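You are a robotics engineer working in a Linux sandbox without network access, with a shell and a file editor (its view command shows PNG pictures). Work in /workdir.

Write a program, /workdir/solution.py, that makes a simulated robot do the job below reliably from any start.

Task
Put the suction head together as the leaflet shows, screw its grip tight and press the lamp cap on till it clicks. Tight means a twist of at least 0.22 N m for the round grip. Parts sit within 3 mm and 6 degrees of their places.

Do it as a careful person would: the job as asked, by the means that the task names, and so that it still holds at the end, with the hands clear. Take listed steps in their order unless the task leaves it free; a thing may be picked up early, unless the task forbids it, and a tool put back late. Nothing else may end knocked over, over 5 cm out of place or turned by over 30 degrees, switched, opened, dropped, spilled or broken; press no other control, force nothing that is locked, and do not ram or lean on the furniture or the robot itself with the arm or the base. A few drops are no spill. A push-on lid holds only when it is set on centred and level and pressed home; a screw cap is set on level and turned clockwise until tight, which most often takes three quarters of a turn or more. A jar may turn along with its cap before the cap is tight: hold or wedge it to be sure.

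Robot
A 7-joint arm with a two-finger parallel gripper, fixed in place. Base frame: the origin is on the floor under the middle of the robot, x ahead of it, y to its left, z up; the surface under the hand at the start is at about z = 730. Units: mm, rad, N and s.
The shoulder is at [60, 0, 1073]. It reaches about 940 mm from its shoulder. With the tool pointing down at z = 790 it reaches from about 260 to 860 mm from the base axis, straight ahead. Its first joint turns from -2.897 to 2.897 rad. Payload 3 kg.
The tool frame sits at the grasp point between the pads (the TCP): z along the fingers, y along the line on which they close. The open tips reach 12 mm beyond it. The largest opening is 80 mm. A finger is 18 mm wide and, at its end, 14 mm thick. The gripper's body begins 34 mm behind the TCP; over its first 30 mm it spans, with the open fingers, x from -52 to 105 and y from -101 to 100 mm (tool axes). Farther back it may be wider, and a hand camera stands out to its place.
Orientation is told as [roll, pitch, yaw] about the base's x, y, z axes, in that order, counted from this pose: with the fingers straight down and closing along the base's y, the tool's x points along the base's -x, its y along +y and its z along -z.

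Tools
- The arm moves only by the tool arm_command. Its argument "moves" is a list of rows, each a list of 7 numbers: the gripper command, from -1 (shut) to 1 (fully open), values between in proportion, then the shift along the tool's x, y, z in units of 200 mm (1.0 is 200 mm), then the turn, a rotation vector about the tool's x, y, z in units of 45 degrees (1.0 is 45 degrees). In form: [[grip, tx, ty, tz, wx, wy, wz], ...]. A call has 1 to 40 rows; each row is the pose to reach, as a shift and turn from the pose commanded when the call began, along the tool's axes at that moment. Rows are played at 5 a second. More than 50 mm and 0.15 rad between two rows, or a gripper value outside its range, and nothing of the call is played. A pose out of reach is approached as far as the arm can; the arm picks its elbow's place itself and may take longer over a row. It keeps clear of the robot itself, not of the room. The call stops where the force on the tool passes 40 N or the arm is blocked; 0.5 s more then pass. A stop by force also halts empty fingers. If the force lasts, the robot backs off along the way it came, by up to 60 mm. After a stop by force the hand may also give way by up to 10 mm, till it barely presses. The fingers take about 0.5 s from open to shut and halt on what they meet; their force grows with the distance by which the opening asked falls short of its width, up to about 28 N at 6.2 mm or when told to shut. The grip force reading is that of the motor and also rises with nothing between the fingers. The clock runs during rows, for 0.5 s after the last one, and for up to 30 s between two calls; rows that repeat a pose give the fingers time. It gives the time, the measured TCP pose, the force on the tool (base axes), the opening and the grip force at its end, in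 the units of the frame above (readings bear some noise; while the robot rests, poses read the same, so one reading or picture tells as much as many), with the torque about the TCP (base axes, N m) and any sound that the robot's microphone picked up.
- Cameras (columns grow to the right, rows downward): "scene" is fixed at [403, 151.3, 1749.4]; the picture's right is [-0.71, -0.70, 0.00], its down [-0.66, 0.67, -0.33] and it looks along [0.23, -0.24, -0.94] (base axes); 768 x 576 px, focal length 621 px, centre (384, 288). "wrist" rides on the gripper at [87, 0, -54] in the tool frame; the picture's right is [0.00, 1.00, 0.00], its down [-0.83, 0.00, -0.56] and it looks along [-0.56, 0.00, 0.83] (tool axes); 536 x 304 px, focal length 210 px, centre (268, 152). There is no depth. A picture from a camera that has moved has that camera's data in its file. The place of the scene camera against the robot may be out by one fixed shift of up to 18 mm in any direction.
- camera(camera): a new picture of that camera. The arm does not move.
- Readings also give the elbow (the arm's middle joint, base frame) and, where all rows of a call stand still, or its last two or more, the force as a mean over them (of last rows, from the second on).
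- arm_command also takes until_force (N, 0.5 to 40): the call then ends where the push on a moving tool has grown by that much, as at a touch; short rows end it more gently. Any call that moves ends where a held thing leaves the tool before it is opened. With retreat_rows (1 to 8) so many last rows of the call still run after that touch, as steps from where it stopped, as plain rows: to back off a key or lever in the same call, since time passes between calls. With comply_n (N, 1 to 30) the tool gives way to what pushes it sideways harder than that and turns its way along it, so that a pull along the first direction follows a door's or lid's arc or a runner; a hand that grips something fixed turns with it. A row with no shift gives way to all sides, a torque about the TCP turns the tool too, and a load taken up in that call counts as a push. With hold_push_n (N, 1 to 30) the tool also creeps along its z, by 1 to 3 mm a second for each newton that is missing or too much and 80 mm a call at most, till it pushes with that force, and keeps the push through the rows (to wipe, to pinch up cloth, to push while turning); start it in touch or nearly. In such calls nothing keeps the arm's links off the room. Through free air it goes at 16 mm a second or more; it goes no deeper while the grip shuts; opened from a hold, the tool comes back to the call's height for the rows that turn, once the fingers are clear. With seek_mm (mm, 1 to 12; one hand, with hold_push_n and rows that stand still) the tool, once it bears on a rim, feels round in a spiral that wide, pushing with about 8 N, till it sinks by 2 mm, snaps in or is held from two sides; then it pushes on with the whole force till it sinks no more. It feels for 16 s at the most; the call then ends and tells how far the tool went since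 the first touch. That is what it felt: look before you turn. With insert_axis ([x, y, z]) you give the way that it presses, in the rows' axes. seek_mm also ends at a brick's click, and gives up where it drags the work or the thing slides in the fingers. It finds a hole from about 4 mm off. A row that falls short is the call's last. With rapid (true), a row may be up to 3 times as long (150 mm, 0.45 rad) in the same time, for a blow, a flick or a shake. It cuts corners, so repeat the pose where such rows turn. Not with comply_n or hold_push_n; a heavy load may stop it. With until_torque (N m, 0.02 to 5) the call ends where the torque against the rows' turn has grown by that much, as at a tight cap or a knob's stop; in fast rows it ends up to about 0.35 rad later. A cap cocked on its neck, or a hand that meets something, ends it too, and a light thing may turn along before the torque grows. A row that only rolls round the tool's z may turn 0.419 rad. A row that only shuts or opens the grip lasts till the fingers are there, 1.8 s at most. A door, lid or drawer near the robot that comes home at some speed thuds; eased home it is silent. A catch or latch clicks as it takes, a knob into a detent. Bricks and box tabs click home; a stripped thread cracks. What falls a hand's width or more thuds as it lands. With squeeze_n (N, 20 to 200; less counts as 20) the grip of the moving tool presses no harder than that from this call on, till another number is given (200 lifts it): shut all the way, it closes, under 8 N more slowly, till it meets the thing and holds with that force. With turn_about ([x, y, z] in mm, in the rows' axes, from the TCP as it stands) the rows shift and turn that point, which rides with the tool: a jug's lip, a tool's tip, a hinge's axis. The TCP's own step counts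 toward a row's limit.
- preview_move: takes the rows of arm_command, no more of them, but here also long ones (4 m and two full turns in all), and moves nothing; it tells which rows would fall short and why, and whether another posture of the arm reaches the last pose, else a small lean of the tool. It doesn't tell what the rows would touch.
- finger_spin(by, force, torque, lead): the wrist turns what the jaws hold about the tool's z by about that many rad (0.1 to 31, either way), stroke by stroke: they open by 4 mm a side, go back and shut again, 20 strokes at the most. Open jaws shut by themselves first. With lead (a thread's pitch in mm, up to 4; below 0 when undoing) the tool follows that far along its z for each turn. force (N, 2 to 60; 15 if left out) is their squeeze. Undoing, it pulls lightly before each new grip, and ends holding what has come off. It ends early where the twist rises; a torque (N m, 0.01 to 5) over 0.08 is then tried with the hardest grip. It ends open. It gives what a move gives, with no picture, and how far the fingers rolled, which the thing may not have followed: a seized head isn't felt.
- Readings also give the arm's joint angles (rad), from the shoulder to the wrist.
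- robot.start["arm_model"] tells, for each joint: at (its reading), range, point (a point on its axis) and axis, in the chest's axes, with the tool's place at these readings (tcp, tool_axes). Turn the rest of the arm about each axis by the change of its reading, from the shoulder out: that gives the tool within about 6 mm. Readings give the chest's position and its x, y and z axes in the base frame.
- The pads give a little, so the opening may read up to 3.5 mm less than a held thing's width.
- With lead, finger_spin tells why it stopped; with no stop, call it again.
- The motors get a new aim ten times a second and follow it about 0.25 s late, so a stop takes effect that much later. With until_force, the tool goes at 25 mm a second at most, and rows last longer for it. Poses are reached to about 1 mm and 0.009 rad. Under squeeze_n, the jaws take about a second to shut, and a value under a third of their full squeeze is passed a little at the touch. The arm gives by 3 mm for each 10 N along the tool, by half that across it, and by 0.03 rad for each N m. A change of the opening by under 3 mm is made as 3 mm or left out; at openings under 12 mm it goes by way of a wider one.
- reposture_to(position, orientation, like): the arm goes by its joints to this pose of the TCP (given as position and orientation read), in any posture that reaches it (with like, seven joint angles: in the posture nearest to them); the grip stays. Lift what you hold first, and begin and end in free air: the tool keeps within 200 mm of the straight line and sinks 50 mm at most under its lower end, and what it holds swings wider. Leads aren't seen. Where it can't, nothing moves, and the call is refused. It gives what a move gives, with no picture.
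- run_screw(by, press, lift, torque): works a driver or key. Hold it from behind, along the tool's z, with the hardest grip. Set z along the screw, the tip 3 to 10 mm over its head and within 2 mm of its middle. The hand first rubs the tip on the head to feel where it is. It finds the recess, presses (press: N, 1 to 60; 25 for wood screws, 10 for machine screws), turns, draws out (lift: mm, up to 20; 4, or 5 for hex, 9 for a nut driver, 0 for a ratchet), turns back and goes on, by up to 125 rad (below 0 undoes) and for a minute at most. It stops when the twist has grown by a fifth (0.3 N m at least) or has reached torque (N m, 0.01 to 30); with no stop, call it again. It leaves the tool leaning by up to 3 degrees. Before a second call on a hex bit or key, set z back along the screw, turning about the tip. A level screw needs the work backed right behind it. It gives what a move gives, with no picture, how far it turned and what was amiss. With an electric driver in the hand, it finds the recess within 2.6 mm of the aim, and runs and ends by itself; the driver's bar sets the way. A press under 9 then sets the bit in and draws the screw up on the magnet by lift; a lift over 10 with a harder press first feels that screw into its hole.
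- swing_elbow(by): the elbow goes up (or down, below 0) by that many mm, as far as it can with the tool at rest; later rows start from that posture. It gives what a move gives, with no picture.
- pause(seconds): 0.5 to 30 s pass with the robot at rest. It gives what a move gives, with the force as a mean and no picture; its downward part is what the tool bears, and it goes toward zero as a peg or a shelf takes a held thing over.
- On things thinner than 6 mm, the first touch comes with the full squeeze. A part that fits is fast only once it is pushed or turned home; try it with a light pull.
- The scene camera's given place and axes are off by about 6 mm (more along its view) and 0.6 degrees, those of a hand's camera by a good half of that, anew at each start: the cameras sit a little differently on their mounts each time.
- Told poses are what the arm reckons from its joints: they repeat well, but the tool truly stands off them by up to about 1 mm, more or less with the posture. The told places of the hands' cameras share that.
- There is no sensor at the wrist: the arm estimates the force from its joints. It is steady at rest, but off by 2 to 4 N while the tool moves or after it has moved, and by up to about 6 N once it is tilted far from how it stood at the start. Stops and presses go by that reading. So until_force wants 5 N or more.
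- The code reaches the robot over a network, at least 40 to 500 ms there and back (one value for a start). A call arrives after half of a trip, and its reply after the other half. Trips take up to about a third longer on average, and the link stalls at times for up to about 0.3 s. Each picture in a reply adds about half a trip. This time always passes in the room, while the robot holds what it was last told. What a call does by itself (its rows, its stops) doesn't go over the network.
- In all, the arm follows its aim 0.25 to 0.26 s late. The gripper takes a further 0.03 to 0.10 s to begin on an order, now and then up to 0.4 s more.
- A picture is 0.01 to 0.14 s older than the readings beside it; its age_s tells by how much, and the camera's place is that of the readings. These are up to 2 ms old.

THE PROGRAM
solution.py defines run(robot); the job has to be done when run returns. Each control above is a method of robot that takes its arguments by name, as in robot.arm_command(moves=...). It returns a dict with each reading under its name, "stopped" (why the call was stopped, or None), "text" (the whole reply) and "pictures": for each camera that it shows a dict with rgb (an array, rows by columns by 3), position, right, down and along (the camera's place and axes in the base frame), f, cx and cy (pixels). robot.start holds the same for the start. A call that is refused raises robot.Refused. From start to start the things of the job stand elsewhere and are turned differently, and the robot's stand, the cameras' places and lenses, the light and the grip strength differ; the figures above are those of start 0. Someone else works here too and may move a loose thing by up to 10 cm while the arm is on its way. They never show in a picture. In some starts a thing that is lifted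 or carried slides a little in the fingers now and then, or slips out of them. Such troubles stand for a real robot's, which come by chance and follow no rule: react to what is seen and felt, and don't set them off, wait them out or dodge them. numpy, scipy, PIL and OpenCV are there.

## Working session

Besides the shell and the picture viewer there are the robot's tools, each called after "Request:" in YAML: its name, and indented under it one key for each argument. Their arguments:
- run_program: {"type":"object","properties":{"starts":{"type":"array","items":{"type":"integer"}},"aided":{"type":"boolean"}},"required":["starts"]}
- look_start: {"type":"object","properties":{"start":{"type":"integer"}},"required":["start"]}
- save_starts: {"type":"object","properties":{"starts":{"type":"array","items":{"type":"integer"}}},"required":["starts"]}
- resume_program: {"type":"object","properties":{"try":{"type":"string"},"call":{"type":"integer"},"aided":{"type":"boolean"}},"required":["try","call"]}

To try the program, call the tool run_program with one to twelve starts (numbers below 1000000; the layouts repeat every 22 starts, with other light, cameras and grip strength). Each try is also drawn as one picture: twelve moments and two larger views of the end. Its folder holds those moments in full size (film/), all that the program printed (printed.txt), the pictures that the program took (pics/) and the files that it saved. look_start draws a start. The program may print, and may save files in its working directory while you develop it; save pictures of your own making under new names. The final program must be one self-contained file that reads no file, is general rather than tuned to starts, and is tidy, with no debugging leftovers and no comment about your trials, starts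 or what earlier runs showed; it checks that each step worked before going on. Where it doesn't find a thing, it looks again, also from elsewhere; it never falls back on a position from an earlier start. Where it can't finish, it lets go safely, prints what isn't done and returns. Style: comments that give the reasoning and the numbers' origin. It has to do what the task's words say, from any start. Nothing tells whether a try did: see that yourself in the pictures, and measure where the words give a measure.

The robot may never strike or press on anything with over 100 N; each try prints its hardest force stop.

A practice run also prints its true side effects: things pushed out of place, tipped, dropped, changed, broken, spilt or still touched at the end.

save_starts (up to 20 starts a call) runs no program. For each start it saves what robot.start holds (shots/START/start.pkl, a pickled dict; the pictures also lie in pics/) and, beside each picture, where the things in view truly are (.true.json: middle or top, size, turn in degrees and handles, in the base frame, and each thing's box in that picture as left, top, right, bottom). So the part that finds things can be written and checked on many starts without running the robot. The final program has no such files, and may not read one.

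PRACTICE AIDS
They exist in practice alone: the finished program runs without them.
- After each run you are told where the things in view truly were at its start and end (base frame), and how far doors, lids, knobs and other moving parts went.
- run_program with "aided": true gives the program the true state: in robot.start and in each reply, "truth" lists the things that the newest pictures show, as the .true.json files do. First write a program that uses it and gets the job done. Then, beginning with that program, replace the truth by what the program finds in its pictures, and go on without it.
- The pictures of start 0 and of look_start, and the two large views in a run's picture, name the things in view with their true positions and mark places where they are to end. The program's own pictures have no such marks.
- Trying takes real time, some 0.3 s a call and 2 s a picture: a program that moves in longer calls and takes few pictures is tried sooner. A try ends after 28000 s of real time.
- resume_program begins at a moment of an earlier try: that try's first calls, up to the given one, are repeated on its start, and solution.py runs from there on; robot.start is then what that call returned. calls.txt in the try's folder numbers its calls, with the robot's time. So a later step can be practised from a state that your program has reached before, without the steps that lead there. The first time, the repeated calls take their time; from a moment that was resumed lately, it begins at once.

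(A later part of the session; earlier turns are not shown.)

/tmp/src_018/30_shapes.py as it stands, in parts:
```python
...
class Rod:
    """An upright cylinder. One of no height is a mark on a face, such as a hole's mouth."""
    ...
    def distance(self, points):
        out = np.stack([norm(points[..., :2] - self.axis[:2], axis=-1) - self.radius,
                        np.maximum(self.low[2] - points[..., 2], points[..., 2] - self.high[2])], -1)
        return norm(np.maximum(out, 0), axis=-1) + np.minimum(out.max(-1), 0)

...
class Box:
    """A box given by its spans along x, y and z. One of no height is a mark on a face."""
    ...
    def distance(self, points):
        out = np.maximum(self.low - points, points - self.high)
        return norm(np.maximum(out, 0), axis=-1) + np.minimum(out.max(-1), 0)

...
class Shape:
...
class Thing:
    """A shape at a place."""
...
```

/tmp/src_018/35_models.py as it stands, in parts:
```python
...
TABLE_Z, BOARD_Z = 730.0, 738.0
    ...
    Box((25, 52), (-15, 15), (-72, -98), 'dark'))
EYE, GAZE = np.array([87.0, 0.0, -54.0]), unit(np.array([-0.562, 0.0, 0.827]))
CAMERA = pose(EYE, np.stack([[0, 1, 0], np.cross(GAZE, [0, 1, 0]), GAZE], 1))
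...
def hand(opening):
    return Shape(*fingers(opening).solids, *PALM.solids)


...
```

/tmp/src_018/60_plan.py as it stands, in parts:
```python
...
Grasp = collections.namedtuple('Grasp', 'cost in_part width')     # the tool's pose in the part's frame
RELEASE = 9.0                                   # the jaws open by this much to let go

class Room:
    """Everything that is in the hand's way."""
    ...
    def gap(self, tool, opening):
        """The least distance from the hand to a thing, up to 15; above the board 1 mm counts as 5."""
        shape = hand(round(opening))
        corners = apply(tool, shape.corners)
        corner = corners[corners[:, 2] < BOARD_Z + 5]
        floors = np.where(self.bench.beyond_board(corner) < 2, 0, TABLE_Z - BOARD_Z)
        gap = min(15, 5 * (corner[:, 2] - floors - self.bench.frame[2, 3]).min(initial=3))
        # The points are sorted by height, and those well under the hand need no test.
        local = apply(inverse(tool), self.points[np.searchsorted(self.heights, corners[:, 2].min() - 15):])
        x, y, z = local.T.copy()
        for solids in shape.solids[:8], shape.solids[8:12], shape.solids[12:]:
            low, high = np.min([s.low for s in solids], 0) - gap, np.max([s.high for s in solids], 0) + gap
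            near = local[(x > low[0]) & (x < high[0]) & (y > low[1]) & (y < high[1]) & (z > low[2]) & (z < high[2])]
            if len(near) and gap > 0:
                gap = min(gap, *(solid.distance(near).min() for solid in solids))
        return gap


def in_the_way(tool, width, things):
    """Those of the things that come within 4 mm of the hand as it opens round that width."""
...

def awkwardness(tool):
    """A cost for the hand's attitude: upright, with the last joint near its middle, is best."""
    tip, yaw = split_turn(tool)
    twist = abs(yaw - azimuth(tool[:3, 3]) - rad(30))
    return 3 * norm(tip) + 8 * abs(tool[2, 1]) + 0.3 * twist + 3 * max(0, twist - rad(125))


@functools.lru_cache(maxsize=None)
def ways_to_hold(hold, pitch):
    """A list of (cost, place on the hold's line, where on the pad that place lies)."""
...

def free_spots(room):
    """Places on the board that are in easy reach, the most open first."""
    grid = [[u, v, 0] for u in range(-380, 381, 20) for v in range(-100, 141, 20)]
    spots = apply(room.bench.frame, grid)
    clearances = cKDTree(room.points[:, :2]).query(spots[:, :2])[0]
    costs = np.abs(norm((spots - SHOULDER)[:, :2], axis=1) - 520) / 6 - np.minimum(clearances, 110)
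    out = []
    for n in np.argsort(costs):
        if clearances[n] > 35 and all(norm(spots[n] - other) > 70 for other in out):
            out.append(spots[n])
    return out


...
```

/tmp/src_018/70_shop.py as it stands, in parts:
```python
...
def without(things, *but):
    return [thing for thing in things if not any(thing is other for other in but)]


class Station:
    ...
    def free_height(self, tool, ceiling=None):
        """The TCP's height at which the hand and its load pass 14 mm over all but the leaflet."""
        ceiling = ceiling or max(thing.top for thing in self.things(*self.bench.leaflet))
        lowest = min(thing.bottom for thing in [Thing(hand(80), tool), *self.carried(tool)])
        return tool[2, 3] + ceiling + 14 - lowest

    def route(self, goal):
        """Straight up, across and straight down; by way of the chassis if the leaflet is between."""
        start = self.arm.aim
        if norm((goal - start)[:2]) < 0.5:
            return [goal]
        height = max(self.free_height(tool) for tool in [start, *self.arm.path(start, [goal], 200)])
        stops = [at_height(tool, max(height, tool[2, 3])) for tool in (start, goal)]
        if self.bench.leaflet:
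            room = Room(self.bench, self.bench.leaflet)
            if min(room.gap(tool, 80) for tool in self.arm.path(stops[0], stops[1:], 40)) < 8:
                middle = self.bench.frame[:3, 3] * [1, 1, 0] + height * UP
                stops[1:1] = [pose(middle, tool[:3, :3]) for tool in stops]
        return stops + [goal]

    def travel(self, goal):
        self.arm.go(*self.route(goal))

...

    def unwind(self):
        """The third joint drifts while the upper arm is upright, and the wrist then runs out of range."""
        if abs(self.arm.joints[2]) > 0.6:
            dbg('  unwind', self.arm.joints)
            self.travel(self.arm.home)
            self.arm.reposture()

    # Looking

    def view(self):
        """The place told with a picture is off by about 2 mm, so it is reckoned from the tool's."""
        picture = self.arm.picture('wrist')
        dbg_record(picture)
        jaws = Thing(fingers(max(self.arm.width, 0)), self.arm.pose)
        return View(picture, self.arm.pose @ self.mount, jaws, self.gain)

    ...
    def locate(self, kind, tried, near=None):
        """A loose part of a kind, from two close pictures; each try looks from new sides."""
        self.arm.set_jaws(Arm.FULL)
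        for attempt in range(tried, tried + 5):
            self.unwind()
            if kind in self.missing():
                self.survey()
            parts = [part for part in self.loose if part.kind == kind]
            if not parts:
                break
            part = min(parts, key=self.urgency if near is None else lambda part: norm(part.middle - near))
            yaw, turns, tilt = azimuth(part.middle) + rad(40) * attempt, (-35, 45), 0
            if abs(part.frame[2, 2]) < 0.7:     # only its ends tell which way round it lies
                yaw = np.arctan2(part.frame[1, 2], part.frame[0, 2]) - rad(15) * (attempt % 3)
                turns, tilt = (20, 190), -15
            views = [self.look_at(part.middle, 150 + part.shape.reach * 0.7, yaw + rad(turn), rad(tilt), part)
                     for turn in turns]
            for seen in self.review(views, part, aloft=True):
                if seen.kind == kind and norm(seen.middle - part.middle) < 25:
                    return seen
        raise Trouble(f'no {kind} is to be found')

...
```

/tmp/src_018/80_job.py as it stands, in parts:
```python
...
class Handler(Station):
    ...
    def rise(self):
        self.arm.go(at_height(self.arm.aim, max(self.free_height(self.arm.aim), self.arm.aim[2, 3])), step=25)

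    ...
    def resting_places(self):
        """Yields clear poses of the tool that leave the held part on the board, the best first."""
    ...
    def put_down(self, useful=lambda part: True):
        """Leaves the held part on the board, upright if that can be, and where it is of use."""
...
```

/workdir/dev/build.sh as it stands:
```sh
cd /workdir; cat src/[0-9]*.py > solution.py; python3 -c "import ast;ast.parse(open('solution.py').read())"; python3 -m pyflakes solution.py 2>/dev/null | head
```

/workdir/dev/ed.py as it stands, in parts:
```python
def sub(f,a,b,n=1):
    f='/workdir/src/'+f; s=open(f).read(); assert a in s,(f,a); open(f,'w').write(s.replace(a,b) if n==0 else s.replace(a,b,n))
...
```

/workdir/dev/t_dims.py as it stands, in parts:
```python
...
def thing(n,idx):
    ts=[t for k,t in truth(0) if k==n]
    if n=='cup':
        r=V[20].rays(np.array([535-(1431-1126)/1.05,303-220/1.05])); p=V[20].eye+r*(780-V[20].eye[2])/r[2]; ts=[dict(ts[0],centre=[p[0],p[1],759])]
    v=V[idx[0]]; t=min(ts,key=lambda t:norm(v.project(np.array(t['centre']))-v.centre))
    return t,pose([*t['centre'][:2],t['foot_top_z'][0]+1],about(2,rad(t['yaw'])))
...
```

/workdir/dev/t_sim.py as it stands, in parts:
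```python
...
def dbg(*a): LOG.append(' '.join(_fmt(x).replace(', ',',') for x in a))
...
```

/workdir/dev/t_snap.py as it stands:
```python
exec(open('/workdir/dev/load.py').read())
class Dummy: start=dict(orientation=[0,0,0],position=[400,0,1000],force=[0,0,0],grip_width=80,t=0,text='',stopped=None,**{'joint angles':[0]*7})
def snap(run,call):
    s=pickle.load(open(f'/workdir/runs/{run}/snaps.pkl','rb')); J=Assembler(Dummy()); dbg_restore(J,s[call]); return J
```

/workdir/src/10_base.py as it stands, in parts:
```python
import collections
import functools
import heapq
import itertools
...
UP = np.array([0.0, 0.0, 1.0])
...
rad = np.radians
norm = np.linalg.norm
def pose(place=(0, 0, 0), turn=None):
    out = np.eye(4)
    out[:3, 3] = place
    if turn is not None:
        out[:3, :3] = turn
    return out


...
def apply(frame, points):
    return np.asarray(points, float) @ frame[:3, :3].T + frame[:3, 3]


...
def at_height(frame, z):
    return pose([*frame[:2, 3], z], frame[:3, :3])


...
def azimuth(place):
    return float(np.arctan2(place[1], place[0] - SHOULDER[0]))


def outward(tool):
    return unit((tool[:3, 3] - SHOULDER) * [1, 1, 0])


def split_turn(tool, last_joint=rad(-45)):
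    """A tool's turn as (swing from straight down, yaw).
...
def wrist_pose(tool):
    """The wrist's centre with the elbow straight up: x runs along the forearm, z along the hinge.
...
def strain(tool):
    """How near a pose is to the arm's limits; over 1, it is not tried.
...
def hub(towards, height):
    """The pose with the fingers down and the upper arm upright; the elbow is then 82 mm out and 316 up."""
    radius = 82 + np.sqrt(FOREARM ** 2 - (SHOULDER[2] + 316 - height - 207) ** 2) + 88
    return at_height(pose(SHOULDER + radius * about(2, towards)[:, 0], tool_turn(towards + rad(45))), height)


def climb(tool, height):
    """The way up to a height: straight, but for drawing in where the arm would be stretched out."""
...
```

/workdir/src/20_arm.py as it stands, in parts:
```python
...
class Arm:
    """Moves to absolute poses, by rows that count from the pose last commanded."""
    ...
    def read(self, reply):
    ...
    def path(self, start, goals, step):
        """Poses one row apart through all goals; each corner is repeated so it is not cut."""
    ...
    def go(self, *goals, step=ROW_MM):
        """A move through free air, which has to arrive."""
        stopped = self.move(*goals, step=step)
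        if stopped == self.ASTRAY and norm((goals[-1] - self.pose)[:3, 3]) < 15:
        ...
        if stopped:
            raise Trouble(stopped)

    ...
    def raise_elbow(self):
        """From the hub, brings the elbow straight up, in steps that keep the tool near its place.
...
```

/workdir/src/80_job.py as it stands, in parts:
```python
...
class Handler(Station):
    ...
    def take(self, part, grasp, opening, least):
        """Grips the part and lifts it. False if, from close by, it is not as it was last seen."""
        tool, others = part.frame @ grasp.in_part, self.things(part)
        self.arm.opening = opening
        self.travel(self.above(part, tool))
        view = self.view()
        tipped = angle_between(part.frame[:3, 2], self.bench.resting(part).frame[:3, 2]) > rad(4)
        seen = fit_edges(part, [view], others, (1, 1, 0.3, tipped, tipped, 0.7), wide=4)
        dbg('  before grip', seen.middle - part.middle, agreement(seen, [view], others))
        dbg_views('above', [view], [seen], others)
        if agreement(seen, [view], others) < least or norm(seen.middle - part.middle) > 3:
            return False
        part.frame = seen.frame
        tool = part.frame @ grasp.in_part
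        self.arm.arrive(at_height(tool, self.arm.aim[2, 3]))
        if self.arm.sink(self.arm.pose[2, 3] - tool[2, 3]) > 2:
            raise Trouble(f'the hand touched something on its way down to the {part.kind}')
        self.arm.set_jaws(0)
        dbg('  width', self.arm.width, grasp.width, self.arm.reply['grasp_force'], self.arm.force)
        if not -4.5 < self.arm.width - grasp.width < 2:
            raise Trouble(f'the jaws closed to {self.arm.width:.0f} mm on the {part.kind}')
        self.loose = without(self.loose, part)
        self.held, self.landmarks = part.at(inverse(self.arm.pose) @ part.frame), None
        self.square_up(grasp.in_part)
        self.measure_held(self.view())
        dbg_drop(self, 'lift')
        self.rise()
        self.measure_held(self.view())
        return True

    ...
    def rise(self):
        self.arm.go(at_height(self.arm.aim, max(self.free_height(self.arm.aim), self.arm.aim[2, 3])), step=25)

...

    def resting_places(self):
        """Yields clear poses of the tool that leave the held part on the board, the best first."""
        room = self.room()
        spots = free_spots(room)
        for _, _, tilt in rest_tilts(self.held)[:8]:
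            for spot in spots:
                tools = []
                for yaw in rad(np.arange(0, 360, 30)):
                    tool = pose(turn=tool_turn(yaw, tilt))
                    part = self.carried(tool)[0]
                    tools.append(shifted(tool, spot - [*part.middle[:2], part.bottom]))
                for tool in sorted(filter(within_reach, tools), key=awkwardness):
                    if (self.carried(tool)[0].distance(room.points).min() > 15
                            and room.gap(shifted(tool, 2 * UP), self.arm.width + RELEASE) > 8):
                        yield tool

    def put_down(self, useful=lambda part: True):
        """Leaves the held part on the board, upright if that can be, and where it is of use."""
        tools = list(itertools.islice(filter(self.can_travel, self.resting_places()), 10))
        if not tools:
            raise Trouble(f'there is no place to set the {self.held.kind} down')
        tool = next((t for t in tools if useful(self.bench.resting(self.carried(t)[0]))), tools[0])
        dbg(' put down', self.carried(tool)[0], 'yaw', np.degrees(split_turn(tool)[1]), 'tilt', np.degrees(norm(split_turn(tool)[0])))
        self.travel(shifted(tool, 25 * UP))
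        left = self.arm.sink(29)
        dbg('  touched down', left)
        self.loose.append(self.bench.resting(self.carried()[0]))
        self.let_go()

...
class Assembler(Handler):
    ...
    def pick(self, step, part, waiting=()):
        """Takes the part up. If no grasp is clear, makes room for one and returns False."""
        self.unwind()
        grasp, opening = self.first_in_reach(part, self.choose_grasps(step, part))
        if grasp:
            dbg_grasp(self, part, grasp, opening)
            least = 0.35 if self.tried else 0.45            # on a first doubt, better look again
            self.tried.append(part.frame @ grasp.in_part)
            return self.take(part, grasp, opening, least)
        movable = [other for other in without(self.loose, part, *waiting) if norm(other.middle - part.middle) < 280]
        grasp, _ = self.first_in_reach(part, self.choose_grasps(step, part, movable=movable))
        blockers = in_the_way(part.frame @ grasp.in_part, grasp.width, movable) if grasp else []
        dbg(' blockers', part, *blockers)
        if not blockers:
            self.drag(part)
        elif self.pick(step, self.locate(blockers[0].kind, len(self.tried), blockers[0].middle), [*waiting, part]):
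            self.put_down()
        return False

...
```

```bash
cd /workdir; cat > /tmp/e.py <<'E'
exec(open('/workdir/dev/ed.py').read())
between('70_shop.py', '    def route(self, goal):', '    def travel(self, goal):', '''    def route(self, goal):
        """Straight up, across and straight down; by way of the chassis if the leaflet is between."""
        start = self.arm.aim
        if norm((goal - start)[:2]) < 0.5:
            return [goal]
        height = max(self.free_height(tool) for tool in [start, *self.arm.path(start, [goal], 200)])
        up, down, between = climb(start, height), climb(goal, height)[::-1], []
        if self.bench.leaflet:
            room = Room(self.bench, self.bench.leaflet)
            if min(room.gap(tool, 80) for tool in self.arm.path(up[-1], down[:1], 40)) < 8:
                middle = self.bench.frame[:3, 3] * [1, 1, 0] + height * UP
                between = [pose(middle, tool[:3, :3]) for tool in (start, goal)]
        return up + between + down + [goal]

''')
between('70_shop.py', '    def unwind(self):', '    # Looking', '''    def unwind(self, allowed=0.6):
        """The elbow drifts aside from move to move, and the wrist then runs out of range."""
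        if abs(self.arm.joints[2]) > allowed:
            dbg('  unwind', self.arm.joints)
            tool = hub(azimuth(self.arm.aim[:3, 3]), 1000)
            self.travel(hub(azimuth(tool[:3, 3]), max(self.free_height(tool) + 50, 1000)))
            with contextlib.suppress(self.arm.robot.Refused):
                self.arm.raise_elbow()

''')
sub('10_base.py', "import collections\n", "import collections\nimport contextlib\n")
sub('80_job.py', "        self.arm.go(at_height(self.arm.aim, max(self.free_height(self.arm.aim), self.arm.aim[2, 3])), step=25)", "        self.arm.go(*climb(self.arm.aim, self.free_height(self.arm.aim)), step=25)")
sub('80_job.py', "                self.unwind()\n                for _, tool, short", "                self.unwind(1.0)\n                for _, tool, short")
sub('80_job.py', "        self.rise()\n        self.unwind()\n", "        self.rise()\n        self.unwind(0.4)\n")
# wrist
sub('35_models.py', "EYE, GAZE = ", """# The wrist and forearm in the frame of wrist_pose. They come low when the hand leans outward.
WRIST = Shape(Rod(57, -56, 130, 'white'), Box((-265, 0), (-57, 57), (-56, 130), 'white'))
EYE, GAZE = """)
between('60_plan.py', "        return gap\n\n\ndef in_the_way", "def awkwardness", '''        if gap > 0 and tool[2, 2] > -0.95:      # an upright hand holds the wrist high
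            wrist = Thing(WRIST, wrist_pose(tool))
            high = self.points[np.searchsorted(self.heights, wrist.bottom - 25):]
            # The elbow's place is only roughly known, and so is the wrist's: 10 mm allow for that.
            gap = min(gap, wrist.distance(high).min(initial=wrist.bottom - BOARD_Z) - 10)
        return gap


def in_the_way(tool, width, things):
    """Those of the things that come too near the wrist, or the hand as it opens round that width."""
    limbs = (Thing(hand(min(width + RELEASE, Arm.FULL)), tool), 4), (Thing(WRIST, wrist_pose(tool)), 14)
    return [thing for thing in things
            if any(limb.distance(apply(thing.frame, thing.shape.crust)).min() < least for limb, least in limbs)]


''')
between('60_plan.py', "def awkwardness(tool):", "@functools.lru_cache(maxsize=None)\ndef ways_to_hold", '''def awkwardness(tool):
    """A cost for the hand's attitude: upright, with the joints far from their limits, is best."""
    tip, yaw = split_turn(tool)
    twist = abs(yaw - azimuth(tool[:3, 3]) - rad(30))
    return 3 * norm(tip) + 8 * abs(tool[2, 1]) + 0.3 * twist + 15 * max(0, strain(tool) - 0.8)


''')
sub('60_plan.py', '''def free_spots(room):
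    """Places on the board that are in easy reach, the most open first."""''', '''def free_spots(room, shunned):
    """Places on the board that are in easy reach, the most open first; those near the shunned last."""''')
sub('60_plan.py', "    out = []\n    for n in np.argsort(costs):", "    costs += sum(100 * (norm(spots - part.middle, axis=1) < ELBOW_ROOM) for part in shunned)\n    out = []\n    for n in np.argsort(costs):")
sub('60_plan.py', "RELEASE = 9.0 ", "ELBOW_ROOM = 280.0                              # things this near a part may be in the arm's way\nRELEASE = 9.0 ")
sub('80_job.py', "def resting_places(self):", "def resting_places(self, shunned):")
sub('80_job.py', "free_spots(room)", "free_spots(room, shunned)")
sub('80_job.py', "def put_down(self, useful=lambda part: True):", "def put_down(self, useful=lambda part: True, shunned=()):")
sub('80_job.py', "self.resting_places()), 10))", "self.resting_places(shunned)), 10))")
sub('80_job.py', "movable = [other for other in without(self.loose, part, *waiting) if norm(other.middle - part.middle) < 280]", "movable = [other for other in without(self.loose, part, *waiting)\n                   if norm(other.middle - part.middle) < ELBOW_ROOM]")
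sub('80_job.py', "[*waiting, part]):\n            self.put_down()", "[*waiting, part]):\n            self.put_down(shunned=[*waiting, part])")
E
python3 /tmp/e.py; sh dev/build.sh; cat src/30_shapes.py | sed -n 1,140p; cat dev/t_sim.py dev/t_rand.py dev/rsum.sh
```

```text
# ----------------------------------------------------------------------------------------------
# Shapes: every thing is a few rods and boxes in its own frame, with the origin under its middle.
# ----------------------------------------------------------------------------------------------

def spread(low, high, gap):
    """Middles of equal steps of about that gap, and the step's length."""
    count = max(1, int(round((high - low) / gap)))
    return low + (np.arange(count) + 0.5) * (high - low) / count, (high - low) / count


def slab(origin, rays, low, high):
    """Where rays enter and leave the space between two planes, as multiples of the rays."""
    rays = np.where(np.abs(rays) < 1e-9, 1e-9, rays)
    a, b = (low - origin) / rays, (high - origin) / rays
    return np.minimum(a, b), np.maximum(a, b)


class Rod:
    """An upright cylinder. One of no height is a mark on a face, such as a hole's mouth."""

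    def __init__(self, radius, z0, z1, colour, x=0.0, top=None):
        self.radius, self.colour, self.top = radius, colour, top or colour
        self.flat = z1 == z0
        z0, z1 = (z0 - 0.1, z1 + 0.1) if self.flat else (z0, z1)
        self.axis = np.array([x, 0.0, 0.0])
        self.low, self.high = np.array([x - radius, -radius, z0]), np.array([x + radius, radius, z1])
        self.foot = max(z0, 1.5)                # every part's foot has a chamfer of that height

    def ring(self, count):
        angles = (np.arange(count) + 0.5) * 2 * np.pi / count
        return np.stack([np.cos(angles), np.sin(angles), 0 * angles], 1)

    def corners(self):
        return np.vstack([self.axis + self.radius * self.ring(16) + z * UP
                          for z in (self.low[2], self.high[2])])

    def faces(self, gap):
        """Yields (points, normals, area for each point, colour)."""
        out = self.ring(max(6, int(2 * np.pi * self.radius / gap)))
        heights, step = spread(self.low[2], self.high[2], gap)
        for z in [] if self.flat else heights:
            yield (self.axis + self.radius * out + z * UP, out,
                   2 * np.pi * self.radius * step / len(out), self.colour)
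        radii, step = spread(0, self.radius, gap)
        for r in radii:
            out = self.ring(max(3, int(2 * np.pi * r / gap)))
            for z, side, colour in ((self.low[2], -1, self.colour), (self.high[2], 1, self.top)):
                yield (self.axis + r * out + z * UP, 0 * out + side * UP,
                       2 * np.pi * r * step / len(out), colour)

    def edges(self, eye, gap):
        """Yields (points, tangents) of the rims and of the outline as seen from the eye."""
        out = self.ring(max(20, int(2 * np.pi * self.radius / gap)))
        for z in [(self.low[2] + self.high[2]) / 2] if self.flat else [self.foot, self.high[2]]:
            yield self.axis + self.radius * out + z * UP, np.cross(UP, out)
        away = eye[:2] - self.axis[:2]
        if not self.flat and norm(away) > 1.5 * self.radius:
            heights = spread(self.foot, self.high[2], gap)[0][:, None] * UP
            for side in (1, -1):
                angle = np.arctan2(away[1], away[0]) + side * np.arccos(self.radius / norm(away))
                foot = self.axis + self.radius * np.array([np.cos(angle), np.sin(angle), 0])
                yield foot + heights, 0 * heights + UP

    def distance(self, points):
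        out = np.stack([norm(points[..., :2] - self.axis[:2], axis=-1) - self.radius,
                        np.maximum(self.low[2] - points[..., 2], points[..., 2] - self.high[2])], -1)
        return norm(np.maximum(out, 0), axis=-1) + np.minimum(out.max(-1), 0)

    def crossing(self, origin, rays):
        enter, leave = slab(origin[2], rays[:, 2], self.foot, self.high[2])
        o, d = origin[:2] - self.axis[:2], rays[:, :2]
        a, b = (d * d).sum(1) + 1e-12, d @ o
        root = np.sqrt(np.maximum(b * b - a * (o @ o - self.radius ** 2), 0))
        return np.maximum(enter, (-b - root) / a), np.minimum(leave, (-b + root) / a)


class Box:
    """A box given by its spans along x, y and z. One of no height is a mark on a face."""

    def __init__(self, xs, ys, zs, colour):
        self.colour = colour
        self.flat = zs[0] == zs[1]
        spans = np.sort([xs, ys, np.add(zs, (-0.1, 0.1)) if self.flat else zs], axis=1).astype(float)
        self.low, self.high = spans[:, 0], spans[:, 1]

    def corners(self):
        return np.array(list(itertools.product(*zip(self.low, self.high))))

    def grid(self, gap, fixed):
        """Points over the axes that are not fixed, and the measure that each stands for."""
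        spans = [([fixed[k]], 1) if k in fixed else spread(self.low[k], self.high[k], gap)
                 for k in range(3)]
        points = np.stack(np.meshgrid(*[s[0] for s in spans]), -1).reshape(-1, 3)
        return points, np.prod([s[1] for s in spans])

    def faces(self, gap):
        for k in [2] if self.flat else range(3):
            for side, bound in ((-1, self.low), (1, self.high)):
                points, area = self.grid(gap, {k: bound[k]})
                yield points, 0 * points + side * np.eye(3)[k], area, self.colour

    def edges(self, eye, gap):
        for k in range(2 if self.flat else 3):
            i, j = [n for n in range(3) if n != k]
            bounds = [(self.low[n], self.high[n]) for n in (i, j)]
            if self.flat:
                bounds[1] = [np.mean(bounds[1])]
            for a, b in itertools.product(*bounds):
                points = self.grid(gap, {i: a, j: b})[0]
                yield points, 0 * points + np.eye(3)[k]

    def distance(self, points):
        out = np.maximum(self.low - points, points - self.high)
        return norm(np.maximum(out, 0), axis=-1) + np.minimum(out.max(-1), 0)

    def crossing(self, origin, rays):
        enter, leave = slab(origin, rays, self.low, self.high)
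        return enter.max(1), leave.min(1)


class Plate(Box):
    """A box whose outline has its two top corners rounded by 6 mm."""

    def edges(self, eye, gap):
        for points, tangents in super().edges(eye, gap):
            out = points - np.clip(points, self.low + [0, 6, 0], self.high - [0, 6, 6])
            corner = (np.abs(out[:, 1:]) > 0).all(1)
            points[corner] += 6 * unit(out[corner]) - out[corner]
            keep = ~corner | (tangents[:, 0] == 0)
            tangents[corner] = np.cross([1, 0, 0], unit(out[corner]))
            yield points[keep], tangents[keep]


class Shape:
    def __init__(self, *solids):
        self.solids = solids
        self.corners = np.vstack([s.corners() for s in solids])
        self.low, self.high = self.corners.min(0), self.corners.max(0)
# planning-level simulation of fetch(): no pictures, the arm reaches all that within_reach allows
exec(open('/workdir/dev/t_snap.py').read())
import sys
LOG=[]
def dbg(*a): LOG.append(' '.join(_fmt(x).replace(', ',',') for x in a))
def fake(J):
    J.can_travel=lambda *g: all(within_reach(t) for t in g)
    J.unwind=lambda:None; J.rise=lambda:None
    def travel(g): J.arm.aim=g.copy(); J.arm.pose=g.copy()
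    J.travel=travel
    def locate(kind,tried,near=None):
        parts=[p for p in J.loose if p.kind==kind]
        return min(parts,key=J.urgency if near is None else lambda p:norm(p.middle-near))
    J.locate=locate
    def take(part,grasp,opening,least):
        J.loose=without(J.loose,part); J.held=part.at(inverse(grasp.in_part)); J.arm.width=grasp.width; travel(part.frame@grasp.in_part); return True
    J.take=take
    def sink(d): travel(shifted(J.arm.pose,-(d-4)*UP)); return 4
    J.arm.sink=sink; J.arm.set_jaws=lambda *a,**k:None
    J.arm.slide=lambda by,**k: travel(shifted(J.arm.pose,by))
    def let_go(): J.last_left=J.carried()[0].middle; J.held=None
    J.let_go=let_go
    return J
def sim(J,kind=None):
    fake(J); step=[s for s in J.todo() if kind in(None,s.kind)][0]; del LOG[:]; t=time.time()
    try: J.fetch(step); ok=True
    except Trouble as e: LOG.append('TROUBLE '+str(e)); ok=False
    return ok,time.time()-t
if __name__=='__main__' and 'NOMAIN' not in globals():
    for a in sys.argv[1:]:
        r,c,k=a.split(','); J=snap(r,int(c)); print('==',a,sim(J,k)); print('\n'.join(LOG))
NOMAIN=1
exec(open('/workdir/dev/t_sim.py').read())
seed,budget=int(sys.argv[1]),float(sys.argv[2]); kinds=sys.argv[3:] or list(KIT)
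runs=['017_start%d'%s for s in (29,31,32,36,41,6,8)]
S={r:pickle.load(open(f'/workdir/runs/{r}/snaps.pkl','rb')) for r in runs}
def case(n,kind):
    g=np.random.default_rng(n); r=runs[g.integers(len(runs))]
    calls=[c for c,s in S[r].items() if not s['held'] and len(s['built'])<16 and STEPS[len(s['built'])].kind==kind and any(k==kind for k,_ in s['loose'])]
    J=Assembler(Dummy()); dbg_restore(J,pickle.loads(pickle.dumps(S[r][calls[g.integers(len(calls))]])))
    part=min([p for p in J.loose if p.kind==kind],key=J.urgency); room=J.room(part); a=part.middle; b=J.seat(J.todo()[0])[:3,3]
    sides=[np.eye(3),about(1,np.pi/2),about(1,np.pi)] if part.shape.round else [about(1,np.pi/2)] if kind=='panel' else [np.eye(3),about(0,np.pi/2),about(1,np.pi)]
    if kind in('cell','motor','filter','grip'): sides=[about(1,np.pi/2)]
    side=sides[g.integers(len(sides))]
    while True:
        p=a+(b-a)*g.uniform(.2,1)+g.normal(size=3)*50
        t=J.bench.resting(part.at(pose(p,about(2,g.uniform(0,7))@side)))
        c=apply(t.frame,t.shape.corners)
        if t.at(shifted(t.frame,.5*UP)).distance(room.points).min()>0 and J.chassis.distance(at_height(pose(t.middle),BOARD_Z+3)[:3,3])>0: break
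    part.frame=t.frame; J.last_left=t.middle
    return J,part,r
if budget==0:
    J,part,r=case(seed,kinds[0]); print(r,_fmt(part),J.bench.local(part.middle).round(),sim(J)); print('\n'.join(LOG)); sys.exit()
t0=time.time(); n=seed
while time.time()-t0<budget:
    n+=1; kind=kinds[n%len(kinds)]; J,part,r=case(n,kind); d=_fmt(part); l=J.bench.local(part.middle).round()[:2]; ok,t=sim(J)
    print(n,'ok  ' if ok else 'FAIL',d.split('@')[0],d.split('/')[1],l,'%ds'%t,''.join(dict(grasp='g',drag='D',blockers='b',put='p').get(x.split()[0],'') for x in LOG),'' if ok else LOG[-1][8:],flush=True)
wc -l < /tmp/r.txt; grep -E "FAIL|Error" /tmp/r.txt; awk '$2=="ok"{k=$3" "$4; c[k]=c[k]" "$(NF)} END{for(k in c) print k, c[k]}' /tmp/r.txt | sort
```

```bash
cd /workdir; for r in 18 20 35; do grep -A1 "STEP motor" runs/018_start$r/log.txt | head -2 | tail -1; done; grep -A1 "STEP motor" runs/015_start1/log.txt runs/015_start12/log.txt runs/016_start11/log.txt | grep call | head -5; c18=$(grep -A1 "STEP motor" runs/018_start18/log.txt | head -2 | tail -1 | awk '{print $3}'); c20=$(grep -A1 "STEP motor" runs/018_start20/log.txt | head -2 | tail -1 | awk '{print $3}'); c35=$(grep -A1 "STEP motor" runs/018_start35/log.txt | head -2 | tail -1 | awk '{print $3}'); python3 dev/t_sim.py 018_start18,$c18,motor 018_start20,$c20,motor 018_start35,$c35,motor | cut -c1-150
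```

```text
120   call 76
122   call 83
132   call 76
runs/015_start1/log.txt-135   call 97
runs/015_start1/log.txt-211   call 159
runs/015_start1/log.txt-224   call 169
runs/015_start12/log.txt-191   call 98Traceback (most recent call last):
  File "/workdir/dev/t_sim.py", line 31, in <module>
    r,c,k=a.split(','); J=snap(r,int(c)); print('==',a,sim(J,k)); print('\n'.join(LOG))
                                                       ~~~^^^^^
  File "/workdir/dev/t_sim.py", line 26, in sim
    try: J.fetch(step); ok=True
         ~~~~~~~^^^^^^
  File "/workdir/src/80_job.py", line 247, in fetch
    self.unwind(1.0)
    ~~~~~~~~~~~^^^^^
TypeError: fake.<locals>.<lambda>() takes 0 positional arguments but 1 was given
```

```bash
cd /workdir; sed -n 140,230p src/30_shapes.py; cat src/50_find.py
```

```text
        self.low, self.high = self.corners.min(0), self.corners.max(0)
        self.middle, self.reach = (self.low + self.high) / 2, norm(self.high - self.low) / 2
        self.round = all(isinstance(s, Rod) for s in solids)
        self.colours = {s.colour for s in solids}
        self.skins = {}

    def skin(self, gap):
        """Points on the outer surface with their normals, areas and colours."""
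        if gap not in self.skins:
            rows = [(p, n, np.full(len(p), a), np.full(len(p), COLOUR[c]))
                    for s in self.solids for p, n, a, c in s.faces(gap)]
            points, normals, areas, colours = (np.concatenate(r) for r in zip(*rows))
            outer = self.distance(points + 0.05 * normals) > 0
            self.skins[gap] = points[outer], normals[outer], areas[outer], colours[outer]
        return self.skins[gap]

    def crust(self):
        """Points all over the surface and close together on the edges, to test for clashes."""
        rims = [points for solid in self.solids for points, _ in solid.edges(solid.low + 99 * UP, 3 + self.reach // 120)]
        return np.vstack([self.skin(7 + self.reach // 60)[0], *rims])

    def distance(self, points):
        return np.min([s.distance(points) for s in self.solids], axis=0)

    def resting_up(self, up):
        """Of the directions that point up when the shape lies on a side, the one nearest to this."""
        if self.round:
            return unit(up * ([0, 0, 1] if abs(up[2]) > 0.7 else [1, 1, 0]))
        return unit(up * np.eye(3)[np.abs(up).argmax()])

    def hides(self, eye, points):
        """Which points have a solid between them and the eye (both in the shape's frame)."""
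        rays = points - eye
        slack = 0.8 / norm(rays, axis=1)        # a point on the surface does not hide itself
        hidden = np.zeros(len(points), bool)
        for solid in self.solids:
            if not solid.flat:
                enter, leave = solid.crossing(eye, rays)
                hidden |= np.minimum(leave, 1) - np.maximum(enter, 0) > slack
        return hidden

    def edges(self, eye, gap):
        """The edges that show from the eye: points and tangents."""
        rows = [edge for solid in self.solids for edge in solid.edges(eye, gap)]
        points, tangents = (np.vstack(r) for r in zip(*rows))
        shown = ~self.hides(eye, points)
        return points[shown], tangents[shown]


class Thing:
    """A shape at a place."""

    def __init__(self, shape, frame, kind=None):
        self.shape, self.frame, self.kind = shape, frame, kind

    def at(self, frame):
        return Thing(self.shape, frame, self.kind)

    @property
    def middle(self):
        return apply(self.frame, self.shape.middle)

    @property
    def top(self):
        return apply(self.frame, self.shape.corners)[:, 2].max()

    @property
    def bottom(self):
        return apply(self.frame, self.shape.corners)[:, 2].min()

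    def distance(self, points):
        return self.shape.distance(apply(inverse(self.frame), points))


def hidden(eye, points, things):
    """Which points lie behind one of the things, as seen from the eye."""
    out = np.zeros(len(points), bool)
    rays = unit(points - eye)
    for thing in things:
        if (norm(np.cross(rays, thing.middle - eye), axis=1) < thing.shape.reach).any():
            back = inverse(thing.frame)
            out |= thing.shape.hides(apply(back, eye), apply(back, points))
    return out


# ----------------------------------------------------------------------------------------------
# Finding things: a pose is good where the shape's skin falls on its own colours in every view.
# ----------------------------------------------------------------------------------------------

def silhouette(view, thing, rim):
    mask = np.zeros(view.size[::-1], np.uint8)
    for solid in thing.shape.solids:
        corners = view.project(apply(thing.frame, solid.corners()))
        outline = cv2.convexHull(corners.clip(-2e4, 2e4).round().astype(np.int32))
        cv2.fillConvexPoly(mask, outline, 1)
        cv2.polylines(mask, [outline], True, 1, rim)
    return mask > 0


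class Evidence:
    """The colours of some views, without what the fingers and the known things explain."""

    def __init__(self, views, known):
        self.views, self.known = views, []
        self.maps = [view.colours.copy() for view in views]
        for view, scores in zip(views, self.maps):
            # The floor and the walls are grey too, so greys count only over the table.
            table = (scores[[COLOUR['board'], COLOUR['table']]].max(0) > 0).astype(np.uint8)
            table = cv2.findNonZero(cv2.erode(table, np.ones((7, 7))))
            if table is not None:
                scores[GREYS] *= cv2.fillConvexPoly(np.zeros_like(scores[0]), cv2.convexHull(table), 1)
            scores[:, silhouette(view, view.hand, 7)] = 0
        for thing in known:
            self.explain(thing)

    def explain(self, thing):
        """Blanks a thing out; in front of a grey one, other colours still tell of something else."""
        self.known.append(thing)
        plain = thing.kind != 'leaflet' and all(COLOUR[c] < GREYS.stop for c in thing.shape.colours)
        for view, scores in zip(self.views, self.maps):
            mask = silhouette(view, thing, 3)
            scores[:, mask] = np.maximum(scores[:, mask], 0) * plain
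            scores[GREYS, mask] = 0

    def score(self, shape, frames, coarse=1):
        """For each frame: the skin's pixels on its colours less those off them, and all its pixels."""
        points, normals, areas, colours = shape.skin(coarse * max(3, round(shape.reach / 8)))
        points, frames = (points - shape.middle).astype(np.float32), frames @ pose(shape.middle)
        total, seen = np.zeros(len(frames)), np.zeros(len(frames))
        for view, scores in zip(self.views, self.maps):
            local = (inverse(view.frame) @ frames).astype(np.float32)
            near = view.shows(view.project(frames[:, :3, 3]), -view.focal * shape.reach / 100)
            near &= norm(local[:, :3, 3], axis=1) < 650     # farther off, a cell is under 6 pixels wide
            turns, shifts = local[near, :3, :3], local[near, :3, 3]
            x, y, depth = (turns[:, k] @ points.T + shifts[:, k:k + 1] for k in range(3))
            eyes = -np.einsum('nij,ni->nj', turns, shifts)
            facing = (eyes @ normals.T - (normals * points).sum(1)) / norm(eyes, axis=1, keepdims=True)
            column, row = ((view.focal * v / np.maximum(depth, 1) + c + 0.5).astype(int)
                           for v, c in zip((x, y), view.centre))
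            inside = (column > 0) & (column < view.size[0]) & (row > 0) & (row < view.size[1])
            pixels = inside * np.maximum(facing, 0) * areas * (view.focal / np.maximum(depth, 60)) ** 2
            votes = pixels * scores[colours, row * inside, column * inside]
            total[near] += votes.sum(1)
            seen[near] += np.abs(votes).sum(1)
        return total, seen

    def settle(self, thing, spread, rounds=4, count=60):
        """Random search round a pose; spread: three shifts (mm) and three turns (degrees)."""
        step = best_of(lambda steps: self.score(thing.shape, nudged(thing.frame, steps, thing.middle))[0],
                       np.r_[spread[:3], rad(spread[3:])], rounds, count)
        return thing.at(nudged(thing.frame, step, thing.middle))

    def rays_on(self, colour, count):
        """Eyes and directions of rays through unexplained pixels of a colour, picked at random."""
        eyes, rays = [], []
        for view, scores in zip(self.views, self.maps):
            patches = cv2.erode((scores[colour] > 0.3).astype(np.uint8), np.ones((3, 3)))
            pixels = np.argwhere(patches)[:, ::-1].astype(float)
            eyes.append(np.tile(view.eye, (len(pixels), 1)))
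            rays.append(view.rays(pixels))
        eyes, rays = np.vstack(eyes), np.vstack(rays)
        downward = np.flatnonzero(rays[:, 2] < -0.3)
        pick = RANDOM.choice(downward, count) if len(downward) else downward
        return eyes[pick], rays[pick]


class Bench:
    """The board with its fixtures, and the table under it."""

    def __init__(self, frame):
        self.frame = frame
        self.fixtures = [Thing(shape, frame @ place, kind) for kind, (shape, place) in FIXTURES.items()]
        self.leaflet = []                       # the sheet and its wedge, once they are found
        top = Box(*(BOARD_MIDDLE + [[-1], [1]] * BOARD_HALF).T, (0, 0), 'board')
        self.rim = apply(frame, np.vstack([points for points, _ in top.edges(UP, 3)]))

    def add_leaflet(self, views):
        shape, place = LEAFLET
        slides = np.array([self.frame @ pose([u, 210, TABLE_Z - BOARD_Z]) @ place for u in range(-200, 300, 4)])
        rough = Thing(shape, slides[Evidence(views, []).score(shape, slides)[0].argmax()], 'leaflet')
        leaflet = fit_edges(rough, views, [], (5, 4, 0, 0, 0, 1), self.frame[:3, :3], wide=6)
        dbg('leaflet', inverse(self.frame) @ leaflet.frame @ inverse(place), agreement(leaflet, views, []))
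        self.leaflet = [leaflet, Thing(WEDGE, leaflet.frame @ inverse(place), 'wedge')]

    def local(self, points):
        return apply(inverse(self.frame), points)

    def beyond_board(self, points):
        return (np.abs(self.local(points)[..., :2] - BOARD_MIDDLE) - BOARD_HALF).max(-1)

    def floor(self, points):
        return self.frame[2, 3] + np.where(self.beyond_board(points) > 0, TABLE_Z - BOARD_Z, 0)

    def within(self, points):
        flat = self.local(points)[..., :2]
        return ((flat > WORK_LOW) & (flat < WORK_HIGH)).all(-1)

    def resting(self, thing):
        """The thing laid flat on the side that is most nearly down, on the board or the table."""
        turn = thing.frame[:3, :3]
        up = thing.shape.resting_up(turn[2])
        flat = thing.at(nudged(thing.frame, np.r_[0, 0, 0, swing(turn @ up, UP)], thing.middle))
        return flat.at(shifted(flat.frame, (self.floor(flat.middle) - flat.bottom) * UP))


def guesses(shape, colour, side, evidence, bench, aloft, count=6000):
    """Poses with one side down, each putting a point of the skin on a pixel of that colour.

    They rest on the bench or, if aloft, are up to 10 cm over it and next to a known thing.
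    """
    key = COLOUR[colour]
    points, normals, _, colours = shape.skin(3.0)
    points, normals = points[colours == key] @ side.T, normals[colours == key] @ side.T
    eyes, rays = evidence.rays_on(key, count)
    spins = rotation(RANDOM.uniform(0, 2 * np.pi, (count, 1)) * UP)[:len(eyes)]
    tries = RANDOM.integers(len(points), size=(len(eyes), 4))       # take one that faces the eye
    facing = -np.einsum('nij,nkj,ni->nk', spins, normals[tries], rays)
    offsets = np.einsum('nij,nj->ni', spins, points[tries[np.arange(len(eyes)), facing.argmax(1)]])
    frames = np.tile(np.eye(4), (len(eyes), 1, 1))
    frames[:, :3, :3] = spins @ side
    lift = aloft * 100 * RANDOM.uniform(size=len(eyes)) ** 2 - (shape.corners @ side[2]).min()
    floor = BOARD_Z
    for _ in range(2):
        reach = (floor + lift + offsets[:, 2] - eyes[:, 2]) / rays[:, 2]
        frames[:, :3, 3] = eyes + reach[:, None] * rays - offsets
        middles = (frames @ [*shape.middle, 1])[:, :3]
        floor = bench.floor(middles)
    keep = bench.within(middles)
    if aloft:
        keep &= np.any([thing.distance(middles) < shape.reach for thing in evidence.known], 0)
    return frames[keep]


def rough_places(kind, evidence, bench, hints, aloft):
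    """The few best places by colour for each side that may be down, best first, with their scores."""
    shape = SHAPES[kind]
    tips = range(0, 181, 30 if aloft else 90)
    sides = [about(1, rad(tip)) for tip in tips] + [about(0, rad(tip)) for tip in tips[1:-1] if not shape.round]
    spread = (3, 3, 3, 8, 8, 8) if aloft else (3, 3, 0.3, 0, 0, 8)
    found = [Thing(shape, frame, kind) for frame in hints]
    for side in sides:
        frames = np.vstack([guesses(shape, colour, side, evidence, bench, aloft) for colour in KIT[kind][1].split()])
        frames = frames[np.argsort(-evidence.score(shape, frames, coarse=3)[0])[:500]]
        middles, totals = (frames @ [*shape.middle, 1])[:, :3], evidence.score(shape, frames)[0]
        for _ in range(2 if aloft else 3 if shape.round else 6):
            if np.any(totals > -np.inf):
                best = totals.argmax()
                found.append(evidence.settle(Thing(shape, frames[best], kind), spread, rounds=4 + 2 * aloft))
                axes = [2] if shape.round else [0, 1]
                alike = (np.abs((frames * frames[best])[:, :3, axes].sum(1)) > 0.9).all(1)
                totals[alike & (norm(middles - middles[best], axis=1) < 15)] = -np.inf
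    totals, seen = evidence.score(shape, np.reshape([thing.frame for thing in found], (-1, 4, 4)))
    return [(totals[n], found[n]) for n in np.argsort(-totals) if totals[n] > 0.3 * seen[n] > 0]


def pin_down(roughs, evidence, bench, aloft):
    """The exact pose of a part from rough ones: either end first, flat or leaning on something.

    Edges that are there count for a pose and missing ones against it; colours count a little.
    Parts are set out upright and flat, so any other pose has to fit better to be believed.
    """
    def rated(thing, slack):
        thing = fit_edges(thing, evidence.views, evidence.known, slack, wide=5)
        value = ((edge_support(thing, evidence.views, evidence.known) - 0.3).sum()
                 + evidence.score(thing.shape, thing.frame[None])[0][0] / 25)
        return value + 0.1 * abs(value) * (lean(thing.frame) < rad(45)), thing

    def half_turned(thing, axis):
        return thing.at(nudged(thing.frame, np.r_[0, 0, 0, np.pi * thing.frame[:3, axis]], thing.middle))

    free = 2, 2, 2, 8, 8, 3
    ways = [rough if aloft else bench.resting(rough) for rough in roughs]
    ways += [half_turned(way, 0) for way in ways if lean(way.frame) > rad(45)]
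    ways += [half_turned(way, 2) for way in ways if way.kind == 'cover']
    ways = sorted((rated(way, free if aloft else (2, 2, 0.5, 0, 0, 4)) for way in ways), key=lambda way: -way[0])
    for _, way in ways[:2]:
        way = evidence.settle(way, (3, 3, 3, 10, 10, 3))
        for _ in range(2):
            value, way = rated(way, free)
        if aloft or angle_between(way.frame[:3, 2], bench.resting(way).frame[:3, 2]) > rad(4):
            ways.append((value - 0.15 * abs(value) * (not aloft), way))
    best = max(ways, key=lambda way: way[0])[1]
    if best.kind == 'cell':                     # its ends differ only by the grey of a small button
        best = max(best, half_turned(best, 0), key=lambda way: evidence.score(way.shape, way.frame[None], 0.4)[0])
    return best


def find(kind, evidence, bench, hints, aloft=False):
    """The best place for a part of that kind among what is unexplained, and how well it agrees."""
    places = rough_places(kind, evidence, bench, hints, aloft)
    for _ in range(3):
        if not places:
            break
        total, first = places[0]
        here = [item for item in places if norm((item[1].middle - first.middle)[:2]) < first.shape.reach]
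        places = [item for item in places if not any(item is other for other in here)]
        sides = {tuple(np.round(thing.frame[2, 2:3] if thing.shape.round else thing.frame[2, :3])): thing
                 for score, thing in here[::-1] if score > 0.6 * total}
        thing = pin_down(sides.values(), evidence, bench, aloft)
        share = agreement(thing, evidence.views, evidence.known)
        dbg('  find', 'aloft' * aloft, thing, total, share)
        if share > (0.5 if aloft else 0.35):
            return thing, share
    return None, 0


def find_board(picture):
    """The board's pose in the scene camera's picture, good to 30 mm, or None."""
    axes = np.stack([picture['right'], picture['down'], picture['along']], 1)
    view = View(picture, pose(picture['position'], axes))
    xs, ys = np.meshgrid(np.arange(-200, 1200, 4.0), np.arange(-1000, 1200, 4.0))
    pixels = view.project(np.stack([xs, ys, 0 * xs + BOARD_Z], -1))
    teal = (colour_scores(view.sample(pixels))[COLOUR['board']] > -0.2) & view.shows(pixels)
    teal = cv2.morphologyEx(teal.astype(np.uint8), cv2.MORPH_OPEN, np.ones((5, 5)))
    _, labels, stats, _ = cv2.connectedComponentsWithStats(teal)
    teal = (teal > 0) & (stats[labels, cv2.CC_STAT_AREA] > 300)     # the arm may cut it in pieces
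    if not teal.any():
        return None
    middle, size, angle = cv2.minAreaRect(np.stack([xs[teal], ys[teal]], 1).astype(np.float32))
    turn = about(2, rad(angle + 90 * (size[0] < size[1])))
    if turn[:2, 1] @ middle < 0:                # its y axis points away from the robot
        turn = turn @ about(2, np.pi)
    dbg('board', middle, size, angle)
    whole = np.abs(np.sort(size)[::-1] - 2 * BOARD_HALF).max() < 100
    return pose([*middle, BOARD_Z], turn) @ pose([*-BOARD_MIDDLE, 0]) if whole else None


def white_balance(image):
    """The gains that bring the board in this picture to BOARD_RGB."""
    return BOARD_RGB / np.median(image[colour_scores(image)[COLOUR['board']] > -0.5], 0)


def calibrate(chassis, views):
    """Finds the chassis and the hand camera's pose in the tool frame together, from several sides."""
    # Each view by itself sees the chassis shifted by the mount's error, which turns with the hand.
    rough = Evidence(views, []).settle(chassis, (15, 15, 0, 0, 0, 1), rounds=6, count=80)
    alone = [fit_edges(rough, [view], [], (6, 6, 4, 0, 0, 1), wide=14).frame for view in views]
    rows = np.vstack([np.hstack([np.eye(3), -view.frame[:3, :3]]) for view in views])
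    seen = np.concatenate([frame[:3, 3] for frame in alone]) - np.tile([0, 0, BOARD_Z], len(views))
    step = np.linalg.solve(rows.T @ rows + np.diag([0, 0, 10, 0.01, 0.01, 0.01]), rows.T @ seen)
    chassis.frame = pose(step[:3] + BOARD_Z * UP, alone[0][:3, :3])
    mount = inverse(views[0].hand.frame) @ views[0].frame @ pose(step[3:])
    firmness = np.diag(np.r_[[1e-3] * 3, 1e9, 1e9, 1, [1e-2] * 3, [1e3] * 3])   # the chassis is level
    for search in (3, 3, 2, 2, 1.5, 1.5):
        normal, right = firmness.copy(), np.zeros(12)
        for view in views:
            view.frame = view.hand.frame @ mount
            match = EdgeMatch(view, chassis, [], search)
            own = -match.rows(view.eye) @ np.kron(np.eye(2), view.frame[:3, :3])
            rows = np.hstack([match.rows(chassis.middle), own])
            weighted = rows.T * match.weights(0.7 * search)
            normal, right = normal + weighted @ rows, right + weighted @ match.offset
        step = np.linalg.solve(normal, right)
        chassis.frame = nudged(chassis.frame, step[:6], chassis.middle)
        mount = mount @ pose(step[6:9], rotation(step[9:]))
    for view in views:
        view.frame = view.hand.frame @ mount
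    return mount
```

```bash
cd /workdir; sed -i 's/J.unwind=lambda:None/J.unwind=lambda *a:None/' dev/t_sim.py; python3 dev/t_sim.py 018_start18,76,motor 018_start20,83,motor 018_start35,76,motor 015_start1,97,motor 015_start12,98,motor | cut -c1-150
```

```text
== 018_start18,76,motor (True, 23.26691508293152)
 blockers motor@[849.1,410.2,765.0]/0 panel@[802.3,370.0,779.8]/0
 grasp panel@[802.3,370.0,779.8]/0 pitch 15 at [0.0,0.0,72.5] w 8 26 yaw 0 tilt 15 gap 15 strain 0.85
 put down panel@[590.1,-79.8,779.9]/0 yaw 60.00 tilt 15.00
  touched down 4
 grasp motor@[849.1,410.2,765.0]/0 pitch 38 at [-1.2,2.1,45.7] w 30 48 yaw 215 tilt 37 gap 5.01 strain 0.99
 put down motor@[650.3,360.2,764.9]/0 yaw 90.00 tilt 37.50
  touched down 4
 grasp motor@[650.3,360.2,764.9]/0 pitch 8 at [0.0,0.0,40.5] w 30 48 yaw 67 tilt 8 gap 15 strain 0.48
 seating yaw 67.17 short 0 gap 3.45
== 018_start20,83,motor (True, 144.56495356559753)
 blockers motor@[863.0,372.9,745.3]/90 panel@[751.3,320.8,780.7]/0 filter@[736.6,366.8,765.4]/0
 grasp panel@[751.3,320.8,780.7]/0 pitch 0 at [0.0,0.0,74.1] w 58 76 yaw 90 tilt 0 gap 15 strain 0.69
 put down panel@[579.4,350.5,780.6]/0 yaw 60.00 tilt 0.00
  touched down 4
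 blockers motor@[863.0,372.9,745.3]/90 panel@[752.0,260.8,780.7]/0
 grasp panel@[752.0,260.8,780.7]/0 pitch 0 at [0.0,0.0,74.1] w 58 76 yaw 90 tilt 0 gap 15 strain 0.58
 put down panel@[539.6,270.4,780.6]/0 yaw 30.00 tilt 0.00
  touched down 4
 grasp motor@[863.0,372.9,745.3]/90 pitch 112 at [-9.4,-2.5,4.5] w 30 39 yaw 173 tilt 27 gap 9.14 strain 0.98
 put down motor@[740.9,-269.0,753.0]/90 yaw -90.00 tilt 22.50
  touched down 4
 grasp motor@[740.9,-269.0,753.0]/90 pitch 60 at [-8.8,-2.4,31.7] w 30 48 yaw -90 tilt 30 gap 4.53 strain 0.96
 put down motor@[580.6,-129.5,767.8]/10 yaw 0.00 tilt 50.00
  touched down 4
 grasp motor@[580.6,-129.5,765.6]/0 pitch 8 at [0.0,0.0,40.5] w 30 48 yaw -1 tilt 7 gap 15 strain 0.43
 seating yaw 59.63 short 0 gap 3.59
== 018_start35,76,motor (True, 50.469767808914185)
 blockers motor@[788.6,430.4,763.8]/0 panel@[752.2,369.6,779.8]/0
 grasp panel@[752.2,369.6,779.8]/0 pitch 0 at [0.0,0.0,74.1] w 58 76 yaw 90 tilt 0 gap 15 strain 0.83
 put down panel@[558.7,-219.8,779.7]/0 yaw -0.00 tilt 0.00
  touched down 4
 grasp motor@[788.6,430.4,763.8]/0 pitch 22 at [0.0,0.0,40.5] w 30 48 yaw 205 tilt 22 gap 8.42 strain 0.84
 seating yaw 59.84 short 0 gap 2.12
== 015_start1,97,motor (True, 36.56463623046875)
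 grasp motor@[858.5,249.2,745.0]/90 pitch 105 at [-8.7,0.0,24.2] w 30 48 yaw 179 tilt 15 gap 4.50 strain 0.95
 put down motor@[579.5,299.9,752.9]/90 yaw 60.00 tilt 15.00
  touched down 4
 grasp motor@[579.5,299.9,752.9]/90 pitch 60 at [-9.1,0.0,31.8] w 30 39 yaw 60 tilt 30 gap 3.26 strain 0.95
 put down motor@[579.5,299.9,768.0]/10 yaw 120.00 tilt 50.00
  touched down 4
 grasp motor@[579.5,299.9,765.8]/0 pitch 8 at [0.0,0.0,38.5] w 30 48 yaw 64 tilt 7 gap 15 strain 0.29
 seating yaw 63.86 short 0 gap 2.17
== 015_start12,98,motor (True, 37.69096493721008)
 grasp motor@[870.9,206.9,746.7]/113 pitch 120 at [-5.8,1.7,7.0] w 30 48 yaw -80 tilt 15 gap 9.56 strain 0.93
 put down motor@[601.1,260.5,753.2]/90 yaw 150.00 tilt 30.00
  touched down 4
 grasp motor@[601.1,260.5,753.2]/90 pitch 45 at [-9.2,0.2,31.7] w 30 39 yaw -24 tilt 47 gap 3.53 strain 0.41
 put down motor@[601.1,260.5,768.4]/12 yaw 60.00 tilt 32.50
  touched down 4
 grasp motor@[601.1,260.5,765.8]/0 pitch 8 at [0.0,0.0,40.5] w 30 48 yaw 49 tilt 7 gap 15 strain 0.26
 seating yaw 62.57 short 0 gap 3.57
```

```bash
cd /workdir; sh dev/build.sh; df -h /workdir | tail -1
```

```text
/dev/vda        252G  3.2G   79G   4% /
```

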